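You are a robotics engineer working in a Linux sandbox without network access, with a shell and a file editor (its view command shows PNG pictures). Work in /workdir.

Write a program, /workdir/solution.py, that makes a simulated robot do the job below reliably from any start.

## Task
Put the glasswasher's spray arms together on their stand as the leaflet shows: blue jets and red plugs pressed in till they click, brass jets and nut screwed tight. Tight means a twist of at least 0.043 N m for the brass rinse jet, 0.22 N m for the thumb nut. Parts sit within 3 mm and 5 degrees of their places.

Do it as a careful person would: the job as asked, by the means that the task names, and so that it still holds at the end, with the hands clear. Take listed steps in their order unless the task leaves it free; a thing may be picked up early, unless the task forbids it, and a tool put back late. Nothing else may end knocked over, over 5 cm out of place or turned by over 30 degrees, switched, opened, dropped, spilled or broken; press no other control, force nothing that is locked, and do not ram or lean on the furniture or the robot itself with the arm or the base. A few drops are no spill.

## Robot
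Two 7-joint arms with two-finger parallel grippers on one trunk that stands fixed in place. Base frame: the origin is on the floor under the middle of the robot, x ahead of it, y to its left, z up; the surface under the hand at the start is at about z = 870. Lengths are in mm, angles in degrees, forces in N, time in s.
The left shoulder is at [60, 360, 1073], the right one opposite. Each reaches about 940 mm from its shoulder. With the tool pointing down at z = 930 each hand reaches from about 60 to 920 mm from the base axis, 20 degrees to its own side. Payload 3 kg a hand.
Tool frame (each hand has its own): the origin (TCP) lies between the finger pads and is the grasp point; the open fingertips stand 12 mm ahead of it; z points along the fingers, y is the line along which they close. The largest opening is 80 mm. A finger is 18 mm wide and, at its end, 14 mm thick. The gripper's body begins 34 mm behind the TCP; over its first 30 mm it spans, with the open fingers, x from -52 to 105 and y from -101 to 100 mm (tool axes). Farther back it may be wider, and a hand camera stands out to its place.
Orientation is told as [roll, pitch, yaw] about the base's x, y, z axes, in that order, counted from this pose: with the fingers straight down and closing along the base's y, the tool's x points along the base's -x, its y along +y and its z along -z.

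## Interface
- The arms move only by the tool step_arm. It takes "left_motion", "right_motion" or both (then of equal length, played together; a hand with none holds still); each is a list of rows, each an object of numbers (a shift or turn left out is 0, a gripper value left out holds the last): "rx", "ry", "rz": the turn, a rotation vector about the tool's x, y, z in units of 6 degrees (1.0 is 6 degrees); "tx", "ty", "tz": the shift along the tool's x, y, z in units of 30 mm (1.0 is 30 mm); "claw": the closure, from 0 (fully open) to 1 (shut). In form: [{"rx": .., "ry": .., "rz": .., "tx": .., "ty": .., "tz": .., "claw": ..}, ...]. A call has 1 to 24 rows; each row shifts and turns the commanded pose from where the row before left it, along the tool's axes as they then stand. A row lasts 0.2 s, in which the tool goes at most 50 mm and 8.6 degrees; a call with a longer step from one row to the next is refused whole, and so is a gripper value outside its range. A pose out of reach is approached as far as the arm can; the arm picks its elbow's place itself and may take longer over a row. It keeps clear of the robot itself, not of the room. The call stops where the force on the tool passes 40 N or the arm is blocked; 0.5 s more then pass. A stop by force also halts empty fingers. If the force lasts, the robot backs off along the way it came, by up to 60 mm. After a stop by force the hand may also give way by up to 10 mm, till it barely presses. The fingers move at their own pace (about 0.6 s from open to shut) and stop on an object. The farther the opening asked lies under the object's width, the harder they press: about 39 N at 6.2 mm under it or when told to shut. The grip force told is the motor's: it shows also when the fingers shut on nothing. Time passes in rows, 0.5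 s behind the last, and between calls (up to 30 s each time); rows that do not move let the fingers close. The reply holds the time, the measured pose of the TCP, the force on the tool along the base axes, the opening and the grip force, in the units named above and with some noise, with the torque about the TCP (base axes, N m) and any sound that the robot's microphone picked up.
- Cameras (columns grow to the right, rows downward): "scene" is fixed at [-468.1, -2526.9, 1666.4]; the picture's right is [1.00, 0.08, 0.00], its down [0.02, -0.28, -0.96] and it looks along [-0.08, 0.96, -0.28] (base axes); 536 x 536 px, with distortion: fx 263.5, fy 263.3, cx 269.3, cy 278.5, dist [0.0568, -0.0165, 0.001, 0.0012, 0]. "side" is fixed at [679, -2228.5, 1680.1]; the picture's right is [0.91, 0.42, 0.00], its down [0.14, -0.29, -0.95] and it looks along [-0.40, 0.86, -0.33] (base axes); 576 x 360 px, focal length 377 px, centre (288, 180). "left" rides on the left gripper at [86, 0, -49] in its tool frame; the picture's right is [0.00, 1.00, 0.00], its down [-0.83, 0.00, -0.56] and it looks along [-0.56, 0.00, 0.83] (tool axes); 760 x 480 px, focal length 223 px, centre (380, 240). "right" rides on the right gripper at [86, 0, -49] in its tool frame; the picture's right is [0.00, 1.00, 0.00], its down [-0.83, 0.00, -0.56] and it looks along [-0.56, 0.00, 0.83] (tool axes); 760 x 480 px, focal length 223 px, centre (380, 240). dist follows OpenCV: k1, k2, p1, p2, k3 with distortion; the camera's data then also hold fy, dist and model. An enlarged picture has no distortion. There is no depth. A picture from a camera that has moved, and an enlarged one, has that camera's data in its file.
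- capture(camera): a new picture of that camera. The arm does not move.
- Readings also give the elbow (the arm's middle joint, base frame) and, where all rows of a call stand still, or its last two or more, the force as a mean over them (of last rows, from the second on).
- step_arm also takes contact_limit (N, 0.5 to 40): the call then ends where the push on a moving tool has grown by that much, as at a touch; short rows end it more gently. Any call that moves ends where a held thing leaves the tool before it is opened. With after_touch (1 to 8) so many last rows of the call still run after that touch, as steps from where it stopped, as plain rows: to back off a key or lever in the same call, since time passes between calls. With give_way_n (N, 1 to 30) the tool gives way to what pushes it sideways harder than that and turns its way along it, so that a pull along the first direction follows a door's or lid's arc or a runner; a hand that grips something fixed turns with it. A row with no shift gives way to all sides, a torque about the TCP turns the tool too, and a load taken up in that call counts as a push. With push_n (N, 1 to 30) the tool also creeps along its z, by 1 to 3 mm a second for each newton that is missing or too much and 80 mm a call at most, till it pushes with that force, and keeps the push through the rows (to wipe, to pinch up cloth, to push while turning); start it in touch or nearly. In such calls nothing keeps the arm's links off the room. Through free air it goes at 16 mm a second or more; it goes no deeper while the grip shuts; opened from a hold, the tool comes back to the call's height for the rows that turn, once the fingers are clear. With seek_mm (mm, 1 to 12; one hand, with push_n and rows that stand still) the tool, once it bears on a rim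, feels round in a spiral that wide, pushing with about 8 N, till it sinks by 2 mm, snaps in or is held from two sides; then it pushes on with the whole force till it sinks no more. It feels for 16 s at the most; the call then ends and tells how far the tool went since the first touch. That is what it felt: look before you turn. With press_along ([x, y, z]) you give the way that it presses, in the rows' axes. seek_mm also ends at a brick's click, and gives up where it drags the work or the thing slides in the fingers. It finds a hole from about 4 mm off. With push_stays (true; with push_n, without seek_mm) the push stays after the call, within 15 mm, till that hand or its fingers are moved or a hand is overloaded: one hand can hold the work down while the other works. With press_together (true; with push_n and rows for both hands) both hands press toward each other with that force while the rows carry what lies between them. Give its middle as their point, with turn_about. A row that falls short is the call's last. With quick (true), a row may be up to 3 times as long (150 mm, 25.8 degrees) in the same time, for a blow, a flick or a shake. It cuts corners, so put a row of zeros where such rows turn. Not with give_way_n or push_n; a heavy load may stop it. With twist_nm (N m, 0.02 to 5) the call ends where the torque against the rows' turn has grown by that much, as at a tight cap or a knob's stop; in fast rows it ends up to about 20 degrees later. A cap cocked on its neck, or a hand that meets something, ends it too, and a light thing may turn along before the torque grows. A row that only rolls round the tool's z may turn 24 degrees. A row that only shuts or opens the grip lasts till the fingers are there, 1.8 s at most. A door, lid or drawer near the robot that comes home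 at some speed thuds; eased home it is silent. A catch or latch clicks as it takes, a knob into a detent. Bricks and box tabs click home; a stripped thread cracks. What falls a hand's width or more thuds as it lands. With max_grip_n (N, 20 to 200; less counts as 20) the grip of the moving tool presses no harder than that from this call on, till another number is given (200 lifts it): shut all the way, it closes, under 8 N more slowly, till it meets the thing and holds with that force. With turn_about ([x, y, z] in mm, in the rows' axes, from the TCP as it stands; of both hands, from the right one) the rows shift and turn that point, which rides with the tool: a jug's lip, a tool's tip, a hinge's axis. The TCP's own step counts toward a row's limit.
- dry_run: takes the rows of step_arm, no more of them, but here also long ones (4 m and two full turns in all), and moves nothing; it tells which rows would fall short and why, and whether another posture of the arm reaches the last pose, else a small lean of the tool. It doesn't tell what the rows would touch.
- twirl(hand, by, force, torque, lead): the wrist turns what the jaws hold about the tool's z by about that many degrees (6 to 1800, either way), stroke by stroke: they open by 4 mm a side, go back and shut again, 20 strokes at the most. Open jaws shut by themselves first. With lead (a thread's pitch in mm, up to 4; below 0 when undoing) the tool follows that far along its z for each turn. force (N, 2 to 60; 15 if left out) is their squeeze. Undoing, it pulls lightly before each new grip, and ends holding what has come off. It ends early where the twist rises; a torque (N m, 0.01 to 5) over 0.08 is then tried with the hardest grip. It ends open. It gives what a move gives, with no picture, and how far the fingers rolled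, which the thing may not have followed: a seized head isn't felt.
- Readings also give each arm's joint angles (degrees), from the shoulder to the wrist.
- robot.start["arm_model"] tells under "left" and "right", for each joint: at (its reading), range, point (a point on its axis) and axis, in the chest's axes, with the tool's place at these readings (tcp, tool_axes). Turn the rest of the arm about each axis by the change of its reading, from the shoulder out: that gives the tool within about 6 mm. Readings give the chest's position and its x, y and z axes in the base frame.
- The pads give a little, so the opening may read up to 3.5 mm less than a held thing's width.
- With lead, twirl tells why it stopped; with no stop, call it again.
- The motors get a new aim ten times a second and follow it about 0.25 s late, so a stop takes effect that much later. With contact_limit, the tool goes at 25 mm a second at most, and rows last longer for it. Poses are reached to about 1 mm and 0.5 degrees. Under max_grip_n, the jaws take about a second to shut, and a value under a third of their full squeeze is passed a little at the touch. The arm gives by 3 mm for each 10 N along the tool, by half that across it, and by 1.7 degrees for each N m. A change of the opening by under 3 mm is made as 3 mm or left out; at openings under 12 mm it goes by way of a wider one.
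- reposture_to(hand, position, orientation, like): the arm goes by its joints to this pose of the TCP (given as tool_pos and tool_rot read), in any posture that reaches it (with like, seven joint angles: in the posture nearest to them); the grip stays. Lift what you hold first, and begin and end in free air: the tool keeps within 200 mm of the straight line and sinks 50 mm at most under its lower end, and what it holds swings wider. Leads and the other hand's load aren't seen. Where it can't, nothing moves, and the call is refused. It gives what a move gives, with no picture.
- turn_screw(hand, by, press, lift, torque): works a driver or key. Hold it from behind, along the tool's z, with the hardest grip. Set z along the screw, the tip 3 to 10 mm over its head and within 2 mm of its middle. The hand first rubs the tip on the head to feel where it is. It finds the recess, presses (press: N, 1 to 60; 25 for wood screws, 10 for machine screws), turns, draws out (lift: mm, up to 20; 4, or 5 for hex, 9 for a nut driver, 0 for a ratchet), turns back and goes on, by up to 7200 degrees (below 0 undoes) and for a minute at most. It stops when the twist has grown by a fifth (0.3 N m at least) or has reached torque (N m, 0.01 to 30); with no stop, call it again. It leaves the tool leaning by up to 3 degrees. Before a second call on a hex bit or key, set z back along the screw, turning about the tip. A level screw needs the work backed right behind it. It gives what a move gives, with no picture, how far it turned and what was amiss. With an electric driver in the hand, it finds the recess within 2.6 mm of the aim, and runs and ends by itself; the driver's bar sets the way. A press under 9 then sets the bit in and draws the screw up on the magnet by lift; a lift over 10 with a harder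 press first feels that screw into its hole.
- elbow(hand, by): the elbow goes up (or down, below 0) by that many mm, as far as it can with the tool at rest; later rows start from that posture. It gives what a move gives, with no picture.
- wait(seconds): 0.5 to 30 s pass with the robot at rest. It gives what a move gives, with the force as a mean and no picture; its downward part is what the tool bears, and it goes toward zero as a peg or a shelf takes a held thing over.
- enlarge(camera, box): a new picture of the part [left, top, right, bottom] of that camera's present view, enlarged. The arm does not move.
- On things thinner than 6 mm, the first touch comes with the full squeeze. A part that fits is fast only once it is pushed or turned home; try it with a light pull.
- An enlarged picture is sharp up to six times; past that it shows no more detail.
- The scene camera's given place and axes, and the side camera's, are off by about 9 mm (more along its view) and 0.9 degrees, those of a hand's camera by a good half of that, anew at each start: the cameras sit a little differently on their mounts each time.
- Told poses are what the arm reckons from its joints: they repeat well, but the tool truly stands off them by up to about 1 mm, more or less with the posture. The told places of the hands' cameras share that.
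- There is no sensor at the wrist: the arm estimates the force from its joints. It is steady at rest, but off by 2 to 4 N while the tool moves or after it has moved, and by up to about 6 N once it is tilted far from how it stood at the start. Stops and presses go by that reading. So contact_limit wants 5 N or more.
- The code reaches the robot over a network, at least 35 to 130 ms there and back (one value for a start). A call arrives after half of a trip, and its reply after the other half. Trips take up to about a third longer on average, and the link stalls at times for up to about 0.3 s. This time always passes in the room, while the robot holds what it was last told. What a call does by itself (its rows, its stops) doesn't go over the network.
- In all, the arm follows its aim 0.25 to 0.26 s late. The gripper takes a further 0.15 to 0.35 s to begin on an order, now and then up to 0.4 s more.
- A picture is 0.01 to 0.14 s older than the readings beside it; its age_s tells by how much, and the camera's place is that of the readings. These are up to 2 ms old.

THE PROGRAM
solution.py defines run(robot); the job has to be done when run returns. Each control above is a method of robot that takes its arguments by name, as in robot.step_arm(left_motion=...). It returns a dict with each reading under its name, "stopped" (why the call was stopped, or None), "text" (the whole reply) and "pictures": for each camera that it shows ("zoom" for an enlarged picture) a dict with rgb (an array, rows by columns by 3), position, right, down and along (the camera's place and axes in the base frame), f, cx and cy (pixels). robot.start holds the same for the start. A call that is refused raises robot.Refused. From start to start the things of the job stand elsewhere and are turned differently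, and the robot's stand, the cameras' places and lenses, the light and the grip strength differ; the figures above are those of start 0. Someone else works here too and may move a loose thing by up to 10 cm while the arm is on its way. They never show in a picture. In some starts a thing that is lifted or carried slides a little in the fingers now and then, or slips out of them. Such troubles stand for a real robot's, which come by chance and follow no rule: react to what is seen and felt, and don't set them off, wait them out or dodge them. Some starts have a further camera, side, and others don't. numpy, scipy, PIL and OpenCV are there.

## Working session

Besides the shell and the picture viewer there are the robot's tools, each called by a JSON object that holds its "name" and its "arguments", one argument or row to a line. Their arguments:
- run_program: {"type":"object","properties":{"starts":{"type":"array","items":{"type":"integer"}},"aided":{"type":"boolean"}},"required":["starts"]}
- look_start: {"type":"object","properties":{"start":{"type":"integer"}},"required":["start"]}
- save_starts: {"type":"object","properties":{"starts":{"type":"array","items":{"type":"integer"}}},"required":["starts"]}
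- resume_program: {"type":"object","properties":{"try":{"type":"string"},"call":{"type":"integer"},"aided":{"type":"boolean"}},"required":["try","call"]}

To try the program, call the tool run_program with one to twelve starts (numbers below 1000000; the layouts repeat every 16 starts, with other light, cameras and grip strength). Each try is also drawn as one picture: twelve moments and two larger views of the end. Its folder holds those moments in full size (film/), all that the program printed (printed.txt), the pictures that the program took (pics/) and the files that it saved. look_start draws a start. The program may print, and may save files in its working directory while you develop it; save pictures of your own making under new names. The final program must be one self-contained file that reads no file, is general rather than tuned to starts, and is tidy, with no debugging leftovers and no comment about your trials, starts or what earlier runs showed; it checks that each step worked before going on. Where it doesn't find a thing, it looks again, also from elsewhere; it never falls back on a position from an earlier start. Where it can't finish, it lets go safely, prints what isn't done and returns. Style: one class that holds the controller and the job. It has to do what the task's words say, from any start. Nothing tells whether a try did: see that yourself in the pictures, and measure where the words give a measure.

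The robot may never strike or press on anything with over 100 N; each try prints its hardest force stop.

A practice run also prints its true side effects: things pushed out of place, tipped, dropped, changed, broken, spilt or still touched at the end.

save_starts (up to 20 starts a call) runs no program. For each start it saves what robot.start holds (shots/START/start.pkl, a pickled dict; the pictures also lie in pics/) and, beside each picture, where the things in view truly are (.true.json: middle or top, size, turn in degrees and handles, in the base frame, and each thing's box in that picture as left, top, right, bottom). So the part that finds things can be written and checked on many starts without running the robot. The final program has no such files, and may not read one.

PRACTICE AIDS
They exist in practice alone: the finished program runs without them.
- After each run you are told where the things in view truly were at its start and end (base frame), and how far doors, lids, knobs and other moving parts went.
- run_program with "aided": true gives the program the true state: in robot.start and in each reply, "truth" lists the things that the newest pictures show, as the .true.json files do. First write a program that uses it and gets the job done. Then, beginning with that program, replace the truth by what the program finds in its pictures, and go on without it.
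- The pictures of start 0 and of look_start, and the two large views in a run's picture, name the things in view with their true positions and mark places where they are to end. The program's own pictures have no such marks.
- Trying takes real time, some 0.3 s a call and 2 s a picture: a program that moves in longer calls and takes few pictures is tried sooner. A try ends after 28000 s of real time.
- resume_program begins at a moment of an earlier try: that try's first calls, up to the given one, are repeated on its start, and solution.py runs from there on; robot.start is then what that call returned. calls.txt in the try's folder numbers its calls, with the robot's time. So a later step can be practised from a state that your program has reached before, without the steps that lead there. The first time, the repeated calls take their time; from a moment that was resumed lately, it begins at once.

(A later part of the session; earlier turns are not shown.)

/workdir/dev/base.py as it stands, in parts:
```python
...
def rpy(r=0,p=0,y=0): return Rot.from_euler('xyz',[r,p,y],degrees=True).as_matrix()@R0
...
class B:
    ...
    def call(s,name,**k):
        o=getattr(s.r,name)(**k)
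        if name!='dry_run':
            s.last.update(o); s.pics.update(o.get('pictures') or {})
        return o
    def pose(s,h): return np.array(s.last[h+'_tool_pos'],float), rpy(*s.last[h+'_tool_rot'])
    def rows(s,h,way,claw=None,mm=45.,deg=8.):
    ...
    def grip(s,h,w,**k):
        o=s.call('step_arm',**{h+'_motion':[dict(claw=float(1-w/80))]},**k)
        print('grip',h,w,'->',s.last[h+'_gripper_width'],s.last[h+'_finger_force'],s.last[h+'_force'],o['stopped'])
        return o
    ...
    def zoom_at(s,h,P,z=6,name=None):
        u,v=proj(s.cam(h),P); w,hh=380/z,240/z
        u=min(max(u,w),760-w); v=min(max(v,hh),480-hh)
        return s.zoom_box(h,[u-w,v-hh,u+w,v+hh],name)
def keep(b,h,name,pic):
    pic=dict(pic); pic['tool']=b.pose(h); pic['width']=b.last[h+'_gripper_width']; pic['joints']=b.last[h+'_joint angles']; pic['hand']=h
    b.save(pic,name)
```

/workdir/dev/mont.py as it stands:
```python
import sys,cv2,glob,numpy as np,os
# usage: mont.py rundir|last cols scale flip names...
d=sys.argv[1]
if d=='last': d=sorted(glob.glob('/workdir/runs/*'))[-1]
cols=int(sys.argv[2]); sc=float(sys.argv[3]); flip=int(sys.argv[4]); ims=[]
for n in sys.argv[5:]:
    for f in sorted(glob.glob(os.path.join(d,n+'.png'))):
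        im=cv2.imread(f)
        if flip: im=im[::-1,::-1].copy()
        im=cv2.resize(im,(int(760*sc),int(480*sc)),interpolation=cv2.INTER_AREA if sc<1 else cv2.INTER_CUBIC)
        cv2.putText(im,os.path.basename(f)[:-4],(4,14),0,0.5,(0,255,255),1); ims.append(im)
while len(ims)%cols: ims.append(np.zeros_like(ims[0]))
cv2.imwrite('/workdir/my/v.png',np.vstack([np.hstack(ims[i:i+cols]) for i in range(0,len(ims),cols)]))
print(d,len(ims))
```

View /workdir/my/v.png

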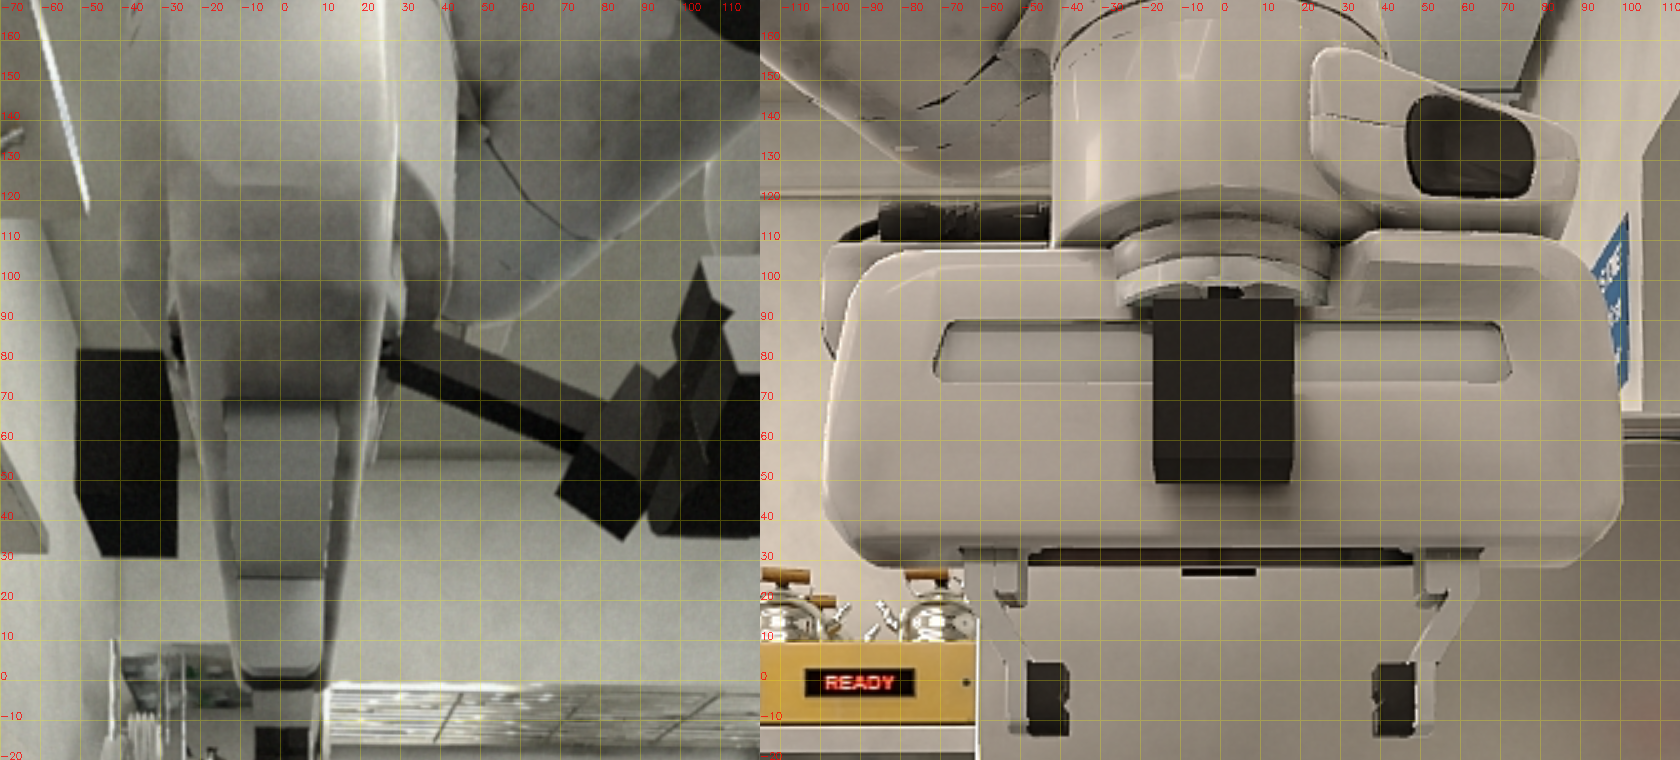

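```bash
cd /workdir; cat >> dev/base.py <<'EOF'
class X(B):
    def __init__(s,robot):
        B.__init__(s,robot); s.yaw={h:s.last[h+'_tool_rot'][2] for h in('left','right')}
    def state(s,h):
        r=np.array(s.last[h+'_tool_rot'],float); r[2]+=360*round((s.yaw[h]-r[2])/360); return np.r_[s.last[h+'_tool_pos'],r]
    def mv(s,h,*way,mm=40.,deg=7.,tag='',**k):
        a=s.state(h); pts=[a]
        for w in way:
            w=np.r_[w,a[len(w):]].astype(float); d=w-a; L=np.linalg.norm(d[:3])
            n=max(1,math.ceil(L/mm),math.ceil(np.linalg.norm(d[3:])/deg))
            ts=list((np.arange(n)+1)/n)
            if L>8: ts=[t*(1-3/L) for t in ts]+[1]
            pts+=[a+d*t for t in ts]; a=w
        s.yaw[h]=a[5]; rows=[]
        for p,q in zip(pts,pts[1:]):
            R=rpy(*p[3:]); t=R.T@(q[:3]-p[:3])/30; w=Rot.from_matrix(R.T@rpy(*q[3:])).as_rotvec(degrees=True)/6
            rows.append(dict(zip(('tx','ty','tz','rx','ry','rz'),map(float,np.r_[t,w]))))
        for i in range(0,len(rows),24):
            o=s.call('step_arm',**{h+'_motion':rows[i:i+24]},**k)
            if o['stopped']: break
        print(tag,'mv',h,a,'err',s.state(h)-a,'F',s.last[h+'_force'],'w',s.last[h+'_gripper_width'],o['stopped'],s.extra(o))
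        return o
    def extra(s,o): return {k:v for k,v in o.items() if not k.startswith(('left_','right_','chest','pictures','text','truth','stopped')) and 'joints allow' not in k}
    def z(s,h,P,zz,n): keep(s,h,n,s.zoom_at(h,P,zz))
    def tr(s,*names):
        for t in s.last.get('truth',[]):
            if any(n in t['name'] for n in names): print('   truth',t['name'],t['centre'],t['yaw'],t['tilt'],t['foot_top_z'])
EOF
cat > dev/e1.py <<'EOF'
def run(robot):
    b=X(robot)
    b.mv('left',[400,330,1150,0,0,0]); h='right'
    b.grip(h,0)
    for pitch in (0,45):
        b.mv(h,[500,-200,920,0,pitch,0]); b.mv(h,[500,-200,895]); b.mv(h,[500,-200,878],mm=1,contact_limit=5,tag='touch'); b.call('wait',seconds=.6); print(b.state(h),b.last[h+'_force']); b.mv(h,[500,-200,930])
    b.mv(h,[710,-100,960,0,0,-30]); b.grip(h,46); b.mv(h,[710,-100,920]); b.mv(h,[710,-100,898],contact_limit=8)
    b.grip(h,20); b.mv(h,[710,-100,1040]); b.z(h,b.pose(h)[0],4,'r0')
    b.mv(h,[705.2,25,1040]); b.mv(h,[705.2,25,1020]); b.z(h,b.pose(h)[0],4,'r1'); b.mv(h,[705.2,25,976],contact_limit=8)
    b.z(h,b.pose(h)[0],2,'r2'); o=b.grip(h,50); print(b.extra(o)); b.z(h,[705,25,940],2,'r3'); b.tr('ring')
    b.mv(h,[705,25,1060],[400,-330,1150,0,0,0])
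    h='left'; rot=[0,-15,-48]; R=rpy(*rot); G=np.array([845.9,256.1,892])-R@[0,0,6]
    b.grip(h,56); b.mv(h,[*(G-R@[0,0,70]),*rot]); b.mv(h,[*(G-R@[0,0,25])]); b.z(h,G,2,'w0'); b.mv(h,[*G],contact_limit=8)
    b.grip(h,30); b.mv(h,[*(G+[-10,0,30])],mm=10); b.z(h,b.pose(h)[0],2,'w1'); b.tr('wide')
    rot=[0,-15,-56.5]; R=rpy(*rot); G=np.array([705.2,25,1000])-R@[0,0,6]
    b.mv(h,[780,256,1050,*rot],mm=25); b.mv(h,[*(G+[0,0,50])],mm=25); b.mv(h,[*(G+[0,0,25])]); b.z(h,b.pose(h)[0],3,'w2'); b.tr('wide')
    b.mv(h,[*(G+[0,0,-30])],contact_limit=8); b.z(h,b.pose(h)[0],2,'w3'); o=b.grip(h,58); print(b.extra(o)); b.z(h,[705,25,940],1.5,'w4'); b.tr('wide')
    b.mv(h,[*(G+[0,0,70])]); b.z(h,[705,25,940],1.5,'w5'); b.tr('wide')
    rot=[0,50,-181.4]; R=rpy(*rot); G=np.array([642,240.9,885.5])-R@[-3,0,8]
    b.grip(h,24); b.mv(h,[620,240,1050],[*(G+[0,0,80]),*rot]); b.mv(h,[*(G+[0,0,20])]); b.z(h,G,4,'j0'); b.mv(h,[*G],contact_limit=6); b.z(h,G,5,'j1')
    b.grip(h,5); b.z(h,G,5,'j2'); b.mv(h,[*(G+[0,0,100])]); b.z(h,b.pose(h)[0]+R@[-3,0,8],6,'j3'); b.tr('push')
    b.mv(h,[660,170,1030,0,-40,-55]); b.z(h,b.pose(h)[0]+b.pose(h)[1]@[-3,0,8],6,'j4'); b.z(h,[705,100,949],2,'j5'); b.tr('wide')
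EOF
cat dev/base.py dev/e1.py > solution.py
```

```text
(no output)
```

{"name": "run_program", "arguments": {
  "starts": [0],
  "aided": true
}}

```text
start 0: the program crashed; ended at 15 s after 8 calls; force stops 0; side effects: none; picture: runs/009_start0/film.png
truly, at the start (base frame, mm): thrust ring middle [710.0, -100.0, 891.0], turned -90.0 degrees; wide wash arm middle [846.0, 256.0, 889.0], turned -82.0 degrees; spacer sleeve middle [710.0, -165.0, 889.0], turned -90.0 degrees; narrow rinse arm middle [840.0, -155.0, 887.0], turned -90.0 degrees; spindle washer middle [710.0, -225.0, 888.0], turned -90.0 degrees; push-in jet middle [643.0, 241.0, 885.0], turned 26.0 degrees; push-in jet middle [633.0, 287.0, 885.0], turned 180.0 degrees; push-in jet middle [758.0, 161.0, 885.0], turned -103.0 degrees; push-in jet middle [640.0, 184.0, 885.0], turned 179.0 degrees; push-in jet middle [608.0, 220.0, 879.0], turned -159.0 degrees; push-in jet middle [794.0, 54.0, 885.0], turned 173.0 degrees; flush plug middle [715.0, 325.0, 889.0], turned -90.0 degrees; flush plug middle [770.0, 325.0, 889.0], turned -90.0 degrees; brass rinse jet middle [863.0, 14.0, 885.0], turned -146.0 degrees; brass rinse jet middle [929.0, -193.0, 877.0], turned -35.0 degrees; brass rinse jet middle [622.0, -242.0, 885.0], turned -81.0 degrees
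truly, at the end (base frame, mm): thrust ring middle [710.0, -100.0, 891.0], turned -90.0 degrees; wide wash arm middle [846.0, 256.0, 889.0], turned -82.0 degrees; spacer sleeve middle [710.0, -165.0, 889.0], turned -90.0 degrees; narrow rinse arm middle [840.0, -155.0, 887.0], turned -90.0 degrees; spindle washer middle [710.0, -225.0, 888.0], turned -90.0 degrees; push-in jet middle [643.0, 241.0, 885.0], turned 26.0 degrees; push-in jet middle [633.0, 287.0, 885.0], turned 180.0 degrees; push-in jet middle [758.0, 161.0, 885.0], turned -103.0 degrees; push-in jet middle [640.0, 184.0, 885.0], turned 179.0 degrees; push-in jet middle [608.0, 220.0, 879.0], turned -159.0 degrees; push-in jet middle [794.0, 54.0, 885.0], turned 173.0 degrees; flush plug middle [715.0, 325.0, 889.0], turned -90.0 degrees; flush plug middle [770.0, 325.0, 889.0], turned -90.0 degrees; brass rinse jet middle [863.0, 14.0, 885.0], turned -146.0 degrees; brass rinse jet middle [929.0, -193.0, 877.0], turned -35.0 degrees; brass rinse jet middle [622.0, -242.0, 885.0], turned -81.0 degrees
 mv left [ 400.  330. 1150.    0.    0.    0.] err [-0.3  0.3  0.2  0.   0.   0. ] F [-1.7, 1.6, -0.2] w 79.9 None {'time_s': 2.4}
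grip right 0 -> 0.0 30.8 [-1.1, 1.0, -0.2] None
 mv right [ 500. -200.  920.    0.    0.    0.] err [-0.4  0.2 -0.3  0.  -0.1 -0.2] F [-0.8, 0.9, -0.5] w 0.0 None {'time_s': 6.4}
 mv right [ 500.  -200.   895.     0.    -0.1   -0.2] err [0.2 0.3 0.1 0.  0.  0. ] F [-0.1, 1.1, 0.5] w 0.0 None {'time_s': 7.4}
touch mv right [ 500.  -200.   878.     0.    -0.1   -0.2] err [0.4 0.2 4.4 0.  0.  0. ] F [-0.6, 1.3, 0.5] w 0.0 stopped in row 19 (right hand): the force on the tool changed by as much as was asked; the commanded pose now lies on the row's line, as far along as the tool got {'time_s': 12.0}
[ 500.4 -199.8  882.3    0.    -0.1   -0.2] [-0.7, 1.6, 0.5]
 mv right [ 500.  -200.   930.     0.    -0.1   -0.2] err [0.2 0.  0.4 0.  0.  0. ] F [1.6, 1.9, 0.0] w 0.0 None {'time_s': 14.4}
Traceback (most recent call last):
  File "solution.py", line 98, in run
    b.mv(h,[500,-200,920,0,pitch,0]); b.mv(h,[500,-200,895]); b.mv(h,[500,-200,878],mm=1,contact_limit=5,tag='touch'); b.call('wait',seconds=.6); print(b.state(h),b.last[h+'_force']); b.mv(h,[500,-200,930])
    ~~~~^^^^^^^^^^^^^^^^^^^^^^^^^^^^
  File "solution.py", line 84, in mv
    o=s.call('step_arm',**{h+'_motion':rows[i:i+24]},**k)
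  File "solution.py", line 18, in call
    o=getattr(s.r,name)(**k)
Refused: row 8 steps farther than a row can; nothing moved
```

```bash
cd /workdir; cut -c1-220 $(ls -d runs/* | tail -1)/printed.txt | head -48; python3 dev/mont.py last 4 0.52 1 r? w? j?
```

```text
 mv left [ 400.  330. 1150.    0.    0.    0.] err [-0.3  0.3  0.2  0.   0.   0. ] F [-1.7, 1.6, -0.2] w 79.9 None {'time_s': 2.4}
grip right 0 -> 0.0 30.8 [-1.1, 1.0, -0.2] None
 mv right [ 500. -200.  920.    0.    0.    0.] err [-0.4  0.2 -0.3  0.  -0.1 -0.2] F [-0.8, 0.9, -0.5] w 0.0 None {'time_s': 6.4}
 mv right [ 500.  -200.   895.     0.    -0.1   -0.2] err [0.2 0.3 0.1 0.  0.  0. ] F [-0.1, 1.1, 0.5] w 0.0 None {'time_s': 7.4}
touch mv right [ 500.  -200.   878.     0.    -0.1   -0.2] err [0.4 0.2 4.4 0.  0.  0. ] F [-0.6, 1.3, 0.5] w 0.0 stopped in row 19 (right hand): the force on the tool changed by as much as was asked; the commanded pose 
[ 500.4 -199.8  882.3    0.    -0.1   -0.2] [-0.7, 1.6, 0.5]
 mv right [ 500.  -200.   930.     0.    -0.1   -0.2] err [0.2 0.  0.4 0.  0.  0. ] F [1.6, 1.9, 0.0] w 0.0 None {'time_s': 14.4}
Traceback (most recent call last):
  File "solution.py", line 98, in run
    b.mv(h,[500,-200,920,0,pitch,0]); b.mv(h,[500,-200,895]); b.mv(h,[500,-200,878],mm=1,contact_limit=5,tag='touch'); b.call('wait',seconds=.6); print(b.state(h),b.last[h+'_force']); b.mv(h,[500,-200,930])
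    ~~~~^^^^^^^^^^^^^^^^^^^^^^^^^^^^
  File "solution.py", line 84, in mv
    o=s.call('step_arm',**{h+'_motion':rows[i:i+24]},**k)
  File "solution.py", line 18, in call
    o=getattr(s.r,name)(**k)
Refused: row 8 steps farther than a row can; nothing movedTraceback (most recent call last):
  File "/workdir/dev/mont.py", line 13, in <module>
    cv2.imwrite('/workdir/my/v.png',np.vstack([np.hstack(ims[i:i+cols]) for i in range(0,len(ims),cols)]))
                                    ~~~~~~~~~^^^^^^^^^^^^^^^^^^^^^^^^^^^^^^^^^^^^^^^^^^^^^^^^^^^^^^^^^^^^
    return _nx.concatenate(arrs, 0, dtype=dtype, casting=casting)
           ~~~~~~~~~~~~~~~^^^^^^^^^^^^^^^^^^^^^^^^^^^^^^^^^^^^^^^
ValueError: need at least one array to concatenate
```

View /workdir/my/v.png

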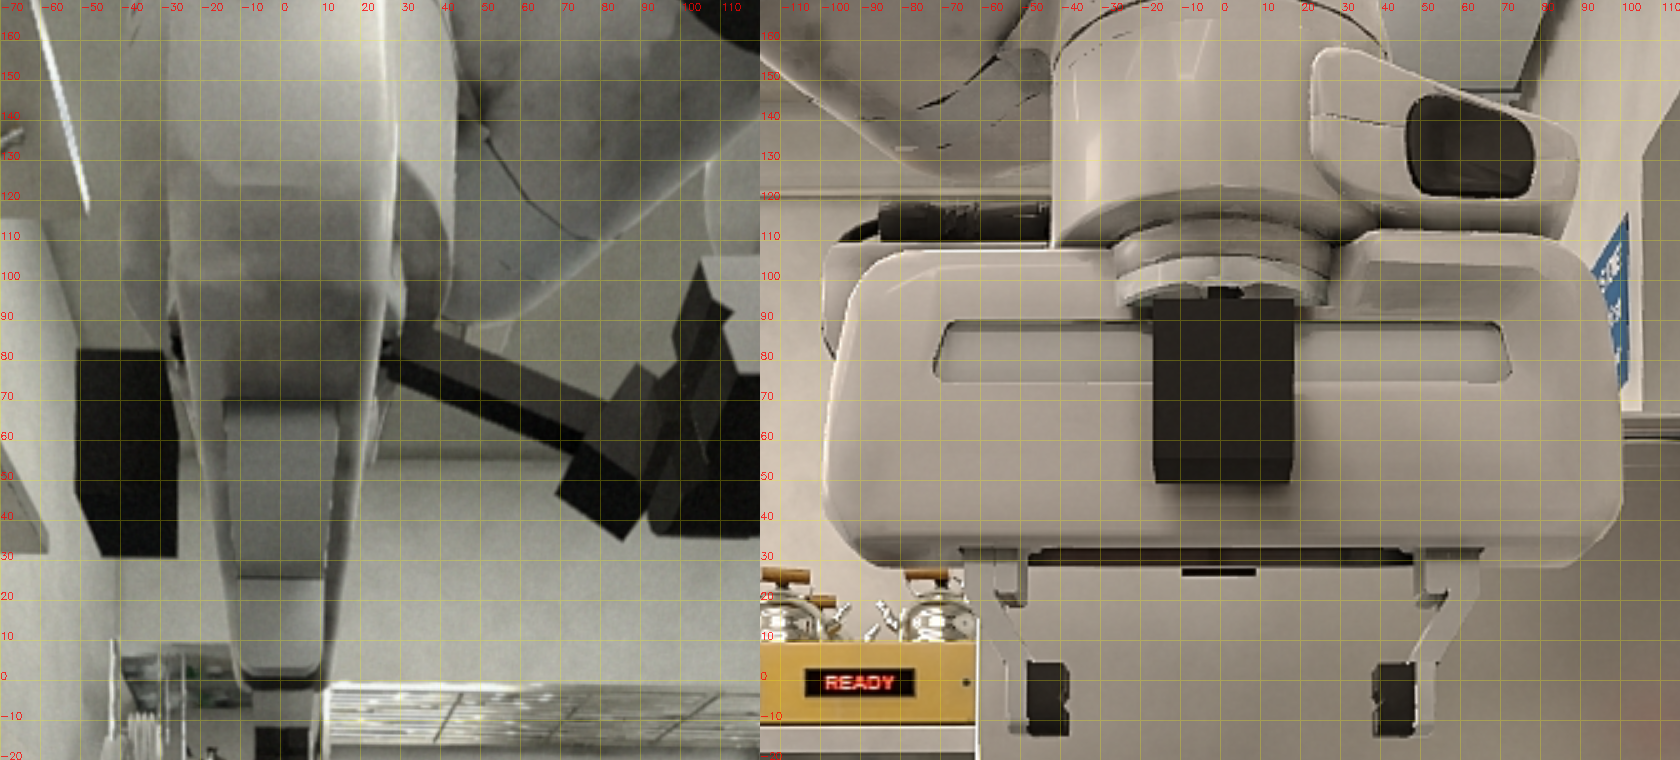

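```bash
cd /workdir && ls && cat dev/base.py && cat dev/e1.py && cat dev/mont.py
```

```text
dev
my
pics
runs
shots
solution.py
start0
import math, pickle, time
import numpy as np, cv2
from scipy.spatial.transform import Rotation as Rot
np.set_printoptions(precision=2, suppress=True, linewidth=160)
R0 = np.diag([-1.0, 1.0, -1.0])
def rpy(r=0,p=0,y=0): return Rot.from_euler('xyz',[r,p,y],degrees=True).as_matrix()@R0
def to_rpy(R): return Rot.from_matrix(R@R0).as_euler('xyz',degrees=True)
def rv(v): return Rot.from_rotvec(np.asarray(v,float),degrees=True).as_matrix()
def unit(v): v=np.asarray(v,float); return v/np.linalg.norm(v)
def proj(pic,P):
    d=np.asarray(P,float)-pic['position']
    z=d@pic['along']
    return np.stack([pic['cx']+pic['f']*(d@pic['right'])/z, pic['cy']+pic['f']*(d@pic['down'])/z],-1)
class B:
    def __init__(s,robot):
        s.r=robot; s.last=dict(robot.start); s.n=0; s.pics=dict(robot.start.get('pictures',{})); s.log=[]
    def call(s,name,**k):
        o=getattr(s.r,name)(**k)
        if name!='dry_run':
            s.last.update(o); s.pics.update(o.get('pictures') or {})
        return o
    def pose(s,h): return np.array(s.last[h+'_tool_pos'],float), rpy(*s.last[h+'_tool_rot'])
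    def rows(s,h,way,claw=None,mm=45.,deg=8.):
        p,R=s.pose(h); out=[]
        for (p1,R1) in way:
            p1=np.asarray(p1,float)
            w=Rot.from_matrix(R.T@R1).as_rotvec(degrees=True)
            n=max(1,math.ceil(np.linalg.norm(p1-p)/mm),math.ceil(np.linalg.norm(w)/deg))
            d=(p1-p)/n
            for i in range(n):
                t=R.T@d/30
                row=dict(tx=t[0],ty=t[1],tz=t[2],rx=w[0]/n/6,ry=w[1]/n/6,rz=w[2]/n/6)
                if claw is not None: row['claw']=claw
                out.append({k:float(v) for k,v in row.items()}); R=R@rv(w/n)
            p=p1
        return out
    def go(s,h,p,R=None,claw=None,mm=45.,deg=8.,**k):
        if R is None: R=s.pose(h)[1]
        rows=s.rows(h,[(p,R)],claw,mm,deg)
        for i in range(0,len(rows),24):
            o=s.call('step_arm',**{h+'_motion':rows[i:i+24]},**k)
            if o['stopped']: break
        q,Q=s.pose(h)
        print('go',h,np.asarray(p),'err',q-p,Rot.from_matrix(Q@R.T).as_rotvec(degrees=True),'F',s.last[h+'_force'],'w',s.last[h+'_gripper_width'],o['stopped'],'t',s.last['time_s'])
        return o
    def grip(s,h,w,**k):
        o=s.call('step_arm',**{h+'_motion':[dict(claw=float(1-w/80))]},**k)
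        print('grip',h,w,'->',s.last[h+'_gripper_width'],s.last[h+'_finger_force'],s.last[h+'_force'],o['stopped'])
        return o
    def zoom_box(s,h,box,name=None):
        pic=s.call('enlarge',camera=h,box=[int(round(b)) for b in box])['pictures']['zoom']
        if name: s.save(pic,name)
        return pic
    def save(s,pic,name):
        cv2.imwrite(name+'.png',pic['rgb'][:,:,::-1]); pickle.dump(pic,open(name+'.pkl','wb'))
    def cam(s,h):
        p,R=s.pose(h)
        return dict(position=p+R@np.array([86,0,-49.]),right=R@np.array([0,1.,0]),down=R@unit([-0.8274,0,-0.5616]),along=R@unit([-0.5616,0,0.8274]),f=222.7,cx=380.,cy=240.)
    def zoom_at(s,h,P,z=6,name=None):
        u,v=proj(s.cam(h),P); w,hh=380/z,240/z
        u=min(max(u,w),760-w); v=min(max(v,hh),480-hh)
        return s.zoom_box(h,[u-w,v-hh,u+w,v+hh],name)
def keep(b,h,name,pic):
    pic=dict(pic); pic['tool']=b.pose(h); pic['width']=b.last[h+'_gripper_width']; pic['joints']=b.last[h+'_joint angles']; pic['hand']=h
    b.save(pic,name)
class X(B):
    def __init__(s,robot):
        B.__init__(s,robot); s.yaw={h:s.last[h+'_tool_rot'][2] for h in('left','right')}
    def state(s,h):
        r=np.array(s.last[h+'_tool_rot'],float); r[2]+=360*round((s.yaw[h]-r[2])/360); return np.r_[s.last[h+'_tool_pos'],r]
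    def mv(s,h,*way,mm=40.,deg=7.,tag='',**k):
        a=s.state(h); pts=[a]
        for w in way:
            w=np.r_[w,a[len(w):]].astype(float); d=w-a; L=np.linalg.norm(d[:3])
            n=max(1,math.ceil(L/mm),math.ceil(np.linalg.norm(d[3:])/deg))
            ts=list((np.arange(n)+1)/n)
            if L>8: ts=[t*(1-3/L) for t in ts]+[1]
            pts+=[a+d*t for t in ts]; a=w
        s.yaw[h]=a[5]; rows=[]
        for p,q in zip(pts,pts[1:]):
            R=rpy(*p[3:]); t=R.T@(q[:3]-p[:3])/30; w=Rot.from_matrix(R.T@rpy(*q[3:])).as_rotvec(degrees=True)/6
            rows.append(dict(zip(('tx','ty','tz','rx','ry','rz'),map(float,np.r_[t,w]))))
        for i in range(0,len(rows),24):
            o=s.call('step_arm',**{h+'_motion':rows[i:i+24]},**k)
            if o['stopped']: break
        print(tag,'mv',h,a,'err',s.state(h)-a,'F',s.last[h+'_force'],'w',s.last[h+'_gripper_width'],o['stopped'],s.extra(o))
        return o
    def extra(s,o): return {k:v for k,v in o.items() if not k.startswith(('left_','right_','chest','pictures','text','truth','stopped')) and 'joints allow' not in k}
    def z(s,h,P,zz,n): keep(s,h,n,s.zoom_at(h,P,zz))
    def tr(s,*names):
        for t in s.last.get('truth',[]):
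            if any(n in t['name'] for n in names): print('   truth',t['name'],t['centre'],t['yaw'],t['tilt'],t['foot_top_z'])
def run(robot):
    b=X(robot)
    b.mv('left',[400,330,1150,0,0,0]); h='right'
    b.grip(h,0)
    for pitch in (0,45):
        b.mv(h,[500,-200,920,0,pitch,0]); b.mv(h,[500,-200,895]); b.mv(h,[500,-200,878],mm=1,contact_limit=5,tag='touch'); b.call('wait',seconds=.6); print(b.state(h),b.last[h+'_force']); b.mv(h,[500,-200,930])
    b.mv(h,[710,-100,960,0,0,-30]); b.grip(h,46); b.mv(h,[710,-100,920]); b.mv(h,[710,-100,898],contact_limit=8)
    b.grip(h,20); b.mv(h,[710,-100,1040]); b.z(h,b.pose(h)[0],4,'r0')
    b.mv(h,[705.2,25,1040]); b.mv(h,[705.2,25,1020]); b.z(h,b.pose(h)[0],4,'r1'); b.mv(h,[705.2,25,976],contact_limit=8)
    b.z(h,b.pose(h)[0],2,'r2'); o=b.grip(h,50); print(b.extra(o)); b.z(h,[705,25,940],2,'r3'); b.tr('ring')
    b.mv(h,[705,25,1060],[400,-330,1150,0,0,0])
    h='left'; rot=[0,-15,-48]; R=rpy(*rot); G=np.array([845.9,256.1,892])-R@[0,0,6]
    b.grip(h,56); b.mv(h,[*(G-R@[0,0,70]),*rot]); b.mv(h,[*(G-R@[0,0,25])]); b.z(h,G,2,'w0'); b.mv(h,[*G],contact_limit=8)
    b.grip(h,30); b.mv(h,[*(G+[-10,0,30])],mm=10); b.z(h,b.pose(h)[0],2,'w1'); b.tr('wide')
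    rot=[0,-15,-56.5]; R=rpy(*rot); G=np.array([705.2,25,1000])-R@[0,0,6]
    b.mv(h,[780,256,1050,*rot],mm=25); b.mv(h,[*(G+[0,0,50])],mm=25); b.mv(h,[*(G+[0,0,25])]); b.z(h,b.pose(h)[0],3,'w2'); b.tr('wide')
    b.mv(h,[*(G+[0,0,-30])],contact_limit=8); b.z(h,b.pose(h)[0],2,'w3'); o=b.grip(h,58); print(b.extra(o)); b.z(h,[705,25,940],1.5,'w4'); b.tr('wide')
    b.mv(h,[*(G+[0,0,70])]); b.z(h,[705,25,940],1.5,'w5'); b.tr('wide')
    rot=[0,50,-181.4]; R=rpy(*rot); G=np.array([642,240.9,885.5])-R@[-3,0,8]
    b.grip(h,24); b.mv(h,[620,240,1050],[*(G+[0,0,80]),*rot]); b.mv(h,[*(G+[0,0,20])]); b.z(h,G,4,'j0'); b.mv(h,[*G],contact_limit=6); b.z(h,G,5,'j1')
    b.grip(h,5); b.z(h,G,5,'j2'); b.mv(h,[*(G+[0,0,100])]); b.z(h,b.pose(h)[0]+R@[-3,0,8],6,'j3'); b.tr('push')
    b.mv(h,[660,170,1030,0,-40,-55]); b.z(h,b.pose(h)[0]+b.pose(h)[1]@[-3,0,8],6,'j4'); b.z(h,[705,100,949],2,'j5'); b.tr('wide')
import sys,cv2,glob,numpy as np,os
# usage: mont.py rundir|last cols scale flip names...
d=sys.argv[1]
if d=='last': d=sorted(glob.glob('/workdir/runs/*'))[-1]
cols=int(sys.argv[2]); sc=float(sys.argv[3]); flip=int(sys.argv[4]); ims=[]
for n in sys.argv[5:]:
    for f in sorted(glob.glob(os.path.join(d,n+'.png'))):
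        im=cv2.imread(f)
        if flip: im=im[::-1,::-1].copy()
        im=cv2.resize(im,(int(760*sc),int(480*sc)),interpolation=cv2.INTER_AREA if sc<1 else cv2.INTER_CUBIC)
        cv2.putText(im,os.path.basename(f)[:-4],(4,14),0,0.5,(0,255,255),1); ims.append(im)
while len(ims)%cols: ims.append(np.zeros_like(ims[0]))
cv2.imwrite('/workdir/my/v.png',np.vstack([np.hstack(ims[i:i+cols]) for i in range(0,len(ims),cols)]))
print(d,len(ims))
```

```bash
cd /workdir && cat dev/vis0.py && cat dev/fit0.py && ls runs shots/0 shots/0/pics
```

```text
import numpy as np, cv2, pickle, math
from scipy.spatial.transform import Rotation as Rot
np.set_printoptions(precision=2, suppress=True, linewidth=170)
def rv(v): return Rot.from_rotvec(np.asarray(v,float),degrees=True).as_matrix()
def unit(v): v=np.asarray(v,float); return v/np.linalg.norm(v,axis=-1,keepdims=True)
def T(R=np.eye(3),p=(0,0,0)):
    M=np.eye(4); M[:3,:3]=R; M[:3,3]=p; return M
def inv(M): return T(M[:3,:3].T,-M[:3,:3].T@M[:3,3])
def app(M,P): return np.asarray(P)@M[:3,:3].T+M[:3,3]
def twist(x): return T(rv(x[3:6]),x[:3])
A=math.radians(34.17)
MOUNT=T(np.array([[0,1,0],[-math.cos(A),0,-math.sin(A)],[-math.sin(A),0,math.cos(A)]]).T,[86,0,-49])
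def told(pic):
    R=np.array([pic['right'],pic['down'],pic['along']]).T
    u,_,vt=np.linalg.svd(R)
    return T(u@vt,pic['position'])
def px(pic,Pc): return Pc[...,:2]/Pc[...,2:]*pic['f']+[pic['cx']-.5,pic['cy']-.5]
def load(f): return pickle.load(open(f,'rb'))
def ray(pic,C,uv): return C[:3,:3]@np.array([(uv[0]+.5-pic['cx'])/pic['f'],(uv[1]+.5-pic['cy'])/pic['f'],1])
def onz(pic,C,uv,z):
    d=ray(pic,C,uv); return C[:3,3]+d*(z-C[2,3])/d[2]
from vis0 import *
from scipy.optimize import least_squares
class Lathe:
    """profile: closed polygon of (r,z), counter-clockwise."""
    def __init__(s,prof,at=(0,0,0),skip=()):
        s.prof=np.array(prof,float); s.at=np.array(at,float); s.skip=skip
        s.z0=s.prof[:,1].min()-1
        g=np.zeros((int((np.ptp(s.prof[:,1])+2)*10),int(s.prof[:,0].max()*10+10)),np.uint8)
        cv2.fillPoly(g,[np.round((s.prof-[0,s.z0])*160).astype(np.int32)],1,shift=4)
        s.grid=cv2.erode(g,np.ones((5,5),np.uint8))>0
    def inside(s,P):
        Q=P-s.at; i=np.clip(((Q[...,2]-s.z0)*10+.5).astype(int),0,s.grid.shape[0]-1); j=np.minimum((np.hypot(Q[...,0],Q[...,1])*10+.5).astype(int),s.grid.shape[1]-1)
        return s.grid[i,j]
    def edges(s,eye):
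        e=eye-s.at; out=[]; n=len(s.prof)
        for i,(r,z) in enumerate(s.prof):
            if r>0 and i not in s.skip:
                for a in np.linspace(0,2*np.pi,int(24+2*r),endpoint=False): out.append((i,i,0,a))
            j=(i+1)%n; r2,z2=s.prof[j]
            if z2>z and (i not in s.skip or j not in s.skip):
                c=(r+(r2-r)/(z2-z)*(e[2]-z))/np.hypot(e[0],e[1])
                if abs(c)<1:
                    m=int(min(max(3,(z2-z)*1.2),25))
                    for sg in (-1,1):
                        for t in (np.arange(m)+.5)/m: out.append((i,j,t,np.arctan2(e[1],e[0])+sg*np.arccos(c)))
        return np.array(out)
    def points(s,E,prof=None):
        prof=s.prof if prof is None else prof
        i,j,t,a=E[:,0].astype(int),E[:,1].astype(int),E[:,2:3],E[:,3]
        rz=prof[i]*(1-t)+prof[j]*t; d=prof[j]-prof[i]
        P=np.c_[rz[:,0]*np.cos(a),rz[:,0]*np.sin(a),rz[:,1]]+s.at
        D=np.where((i==j)[:,None],np.c_[-np.sin(a),np.cos(a),0*a],np.c_[d[:,0]*np.cos(a),d[:,0]*np.sin(a),d[:,1]])
        return P,unit(D)
def visible(parts,P,eye):
    d=unit(eye-P); t=np.r_[np.arange(.4,12,.4),np.arange(12,140,1.5)]
    Q=P[:,None]+d[:,None]*t[None,:,None]; hid=np.zeros(len(P),bool)
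    for p in parts: hid|=p.inside(Q).any(1)
    return ~hid
def feat(pic):
    if 'F' not in pic: pic['F']=cv2.GaussianBlur(np.sqrt(pic['rgb'].astype(np.float32))*16,(0,0),.8)
    return pic['F']
def search(pic,uv,nrm,L):
    s=np.arange(-L-1,L+1.01,.5); tan=np.c_[-nrm[:,1],nrm[:,0]]; v=0
    for k in (-1.5,0,1.5):
        q=(uv[:,None]+nrm[:,None]*s[None,:,None]+tan[:,None]*k).astype(np.float32)
        v=v+cv2.remap(feat(pic),q[...,0],q[...,1],cv2.INTER_LINEAR,borderMode=cv2.BORDER_REPLICATE)/3
    g=np.linalg.norm(v[:,2:]-v[:,:-2],axis=2); s=s[1:-1]
    pk=(g[:,1:-1]>=g[:,2:])&(g[:,1:-1]>g[:,:-2])
    k=np.argmax(g[:,1:-1]*pk*np.exp(-(s[1:-1]/L)**2*1.5),1)+1; r=np.arange(len(uv))
    a,b,c=g[r,k-1],g[r,k],g[r,k+1]
    off=s[k]+.5*np.clip((a-c)/(2*(a-2*b+c)-1e-6),-.5,.5)
    return off,np.clip((b-3)/10,0,1)*pk[r,k-1]
def observe(pic,parts,M,L):
    eye=inv(M)[:3,3]; out=[]
    for part in parts:
        E=part.edges(eye); P,D=part.points(E); Pc=app(M,P); uv=px(pic,Pc)
        ok=(Pc[:,2]>20)&(uv[:,0]>3)&(uv[:,0]<756)&(uv[:,1]>3)&(uv[:,1]<476)
        if not ok.any(): continue
        ok[ok]=visible(parts,P[ok],eye)
        if not ok.any(): continue
        E,P,D,uv=E[ok],P[ok],D[ok],uv[ok]
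        t=unit(px(pic,app(M,P+.1*D))-uv); n=np.c_[t[:,1],-t[:,0]]
        off,w=search(pic,uv,n,L)
        out.append((part,E,uv+n*off[:,None],n,w,uv))
    return out
def draw(pic,obs,im=None):
    im=pic['rgb'][:,:,::-1].copy() if im is None else im
    for part,E,q,n,w,uv in obs:
        for a,b,ww in zip(uv,q,w):
            cv2.circle(im,tuple(np.round(a*16).astype(int)),12,(0,0,255) if ww<.3 or np.linalg.norm(a-b)>1.5 else (0,255,255),-1,cv2.LINE_AA,4)
    return im
def tile(ims,cols,sc,name='/workdir/my/v.png',flip=True):
    ims=[cv2.resize(np.ascontiguousarray(i[::-1,::-1] if flip else i),None,fx=sc,fy=sc,interpolation=cv2.INTER_AREA) for i in ims]
    while len(ims)%cols: ims.append(0*ims[0])
    cv2.imwrite(name,np.vstack([np.hstack(ims[i:i+cols]) for i in range(0,len(ims),cols)]))
CAL={'right':np.array([4.06,-0.67,-1.51,-0.2,0.05,-0.3])}
def cam(p,d=None): return T(p['tool'][1],p['tool'][0])@MOUNT@twist(CAL[p['hand']] if d is None else d)
def rect(p,O,ex,ey,xr,yr,s,step=5,C=None):
    C=cam(p) if C is None else C
    xs=np.arange(xr[0],xr[1],1/s); ys=np.arange(yr[1],yr[0],-1/s)
    P=np.asarray(O,float)+xs[None,:,None]*np.asarray(ex,float)+ys[:,None,None]*np.asarray(ey,float)
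    uv=px(p,app(inv(C),P)).astype(np.float32)
    im=cv2.remap(p['rgb'][:,:,::-1].copy(),uv[...,0],uv[...,1],cv2.INTER_LINEAR); ov=im.copy()
    for x in range(int(np.ceil(xr[0]/step))*step,int(xr[1]),step):
        u=int(round((x-xr[0])*s)); cv2.line(ov,(u,0),(u,9999),(0,255,255),1); cv2.putText(im,str(x),(u+1,10),0,.33,(0,0,255))
    for y in range(int(np.ceil(yr[0]/step))*step,int(yr[1]),step):
        v=int(round((yr[1]-y)*s)); cv2.line(ov,(0,v),(9999,v),(0,255,255),1); cv2.putText(im,str(y),(0,v-1),0,.33,(0,0,255))
    return cv2.addWeighted(im,.75,ov,.25,0)
def side(p,O,xr,yr,s,step=5):
    d=unit((np.asarray(O)-cam(p)[:3,3])*[1,1,0]); return rect(p,[O[0],O[1],0],[d[1],-d[0],0],[0,0,1],xr,yr,s,step)
def dimfit(pics,parts,pose,x0,sig,free,Ls=(12,8,5,4,3),nuis=.3):
    """free: list of (name, [(part,vertex,coord),...]); vertex=-1 -> offset coordinate with sign"""
    n=len(x0); m=len(free); X=np.r_[x0,np.zeros(m+3*len(pics))]
    Mf=lambda X,k: inv(T(p=X[n+m+3*k:n+m+3*k+3])@cam(pics[k]))@pose(X[:n],k)
    for L in Ls:
        obs=[observe(p,parts,Mf(X,k),L) for k,p in enumerate(pics)]
        def profs(X):
            pr={id(p):p.prof.copy() for p in parts}
            for (nm,l),d in zip(free,X[n:n+m]):
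                for p,v,c in l: pr[id(p)][v,c]+=d
            return pr
        def res(X):
            o=[X[n+m:]/nuis*3,(X[:n]-x0)/sig*3,X[n:n+m]*2]; pr=profs(X)
            for k,p in enumerate(pics):
                for part,E,q,nn,w,uv in obs[k]:
                    r=((px(p,app(Mf(X,k),part.points(E,pr[id(part)])[0]))-q)*nn).sum(1); o.append(w*r/(1+(r/(L/4))**2)**.35)
            return np.concatenate(o)
        X=least_squares(res,X,max_nfev=12).x; pr=profs(X)
        for p in parts: p.__init__(pr[id(p)],p.at,p.skip)
        X[n:n+m]=0
    print('pose',X[:n]); print('nuis',X[n+m:])
    print({nm:round(float(l[0][0].prof[l[0][1],l[0][2]]),2) for nm,l in free})
    return [draw(p,observe(p,parts,Mf(X,k),3)) for k,p in enumerate(pics)]
CAL['left']=np.array([-2.83,-0.78,1.19,-0.47,0.24,0.12])
L8=lambda n: load(f'/workdir/runs/008_start0/{n}.pkl')
runs:
002_start0
003_start0
004_start0
005_start0
006_start0
007_start0
008_start0
009_start0

shots/0:
pics
start.pkl

shots/0/pics:
000_left.json
000_left.png
000_left.true.json
000_right.json
000_right.png
000_right.true.json
000_scene.json
000_scene.png
000_scene.true.json
000_side.json
000_side.png
000_side.true.json
```

```bash
cd /workdir && python - <<'E'
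s=open('dev/base.py').read()
s=s.replace("if L>8: ts=[t*(1-3/L) for t in ts]+[1]","if L>8: e=min(3/L,1/n); ts=[t*(1-e) for t in ts]+[1]")
open('dev/base.py','w').write(s)
E
cat dev/base.py dev/e1.py > solution.py
```

```text
(no output)
```

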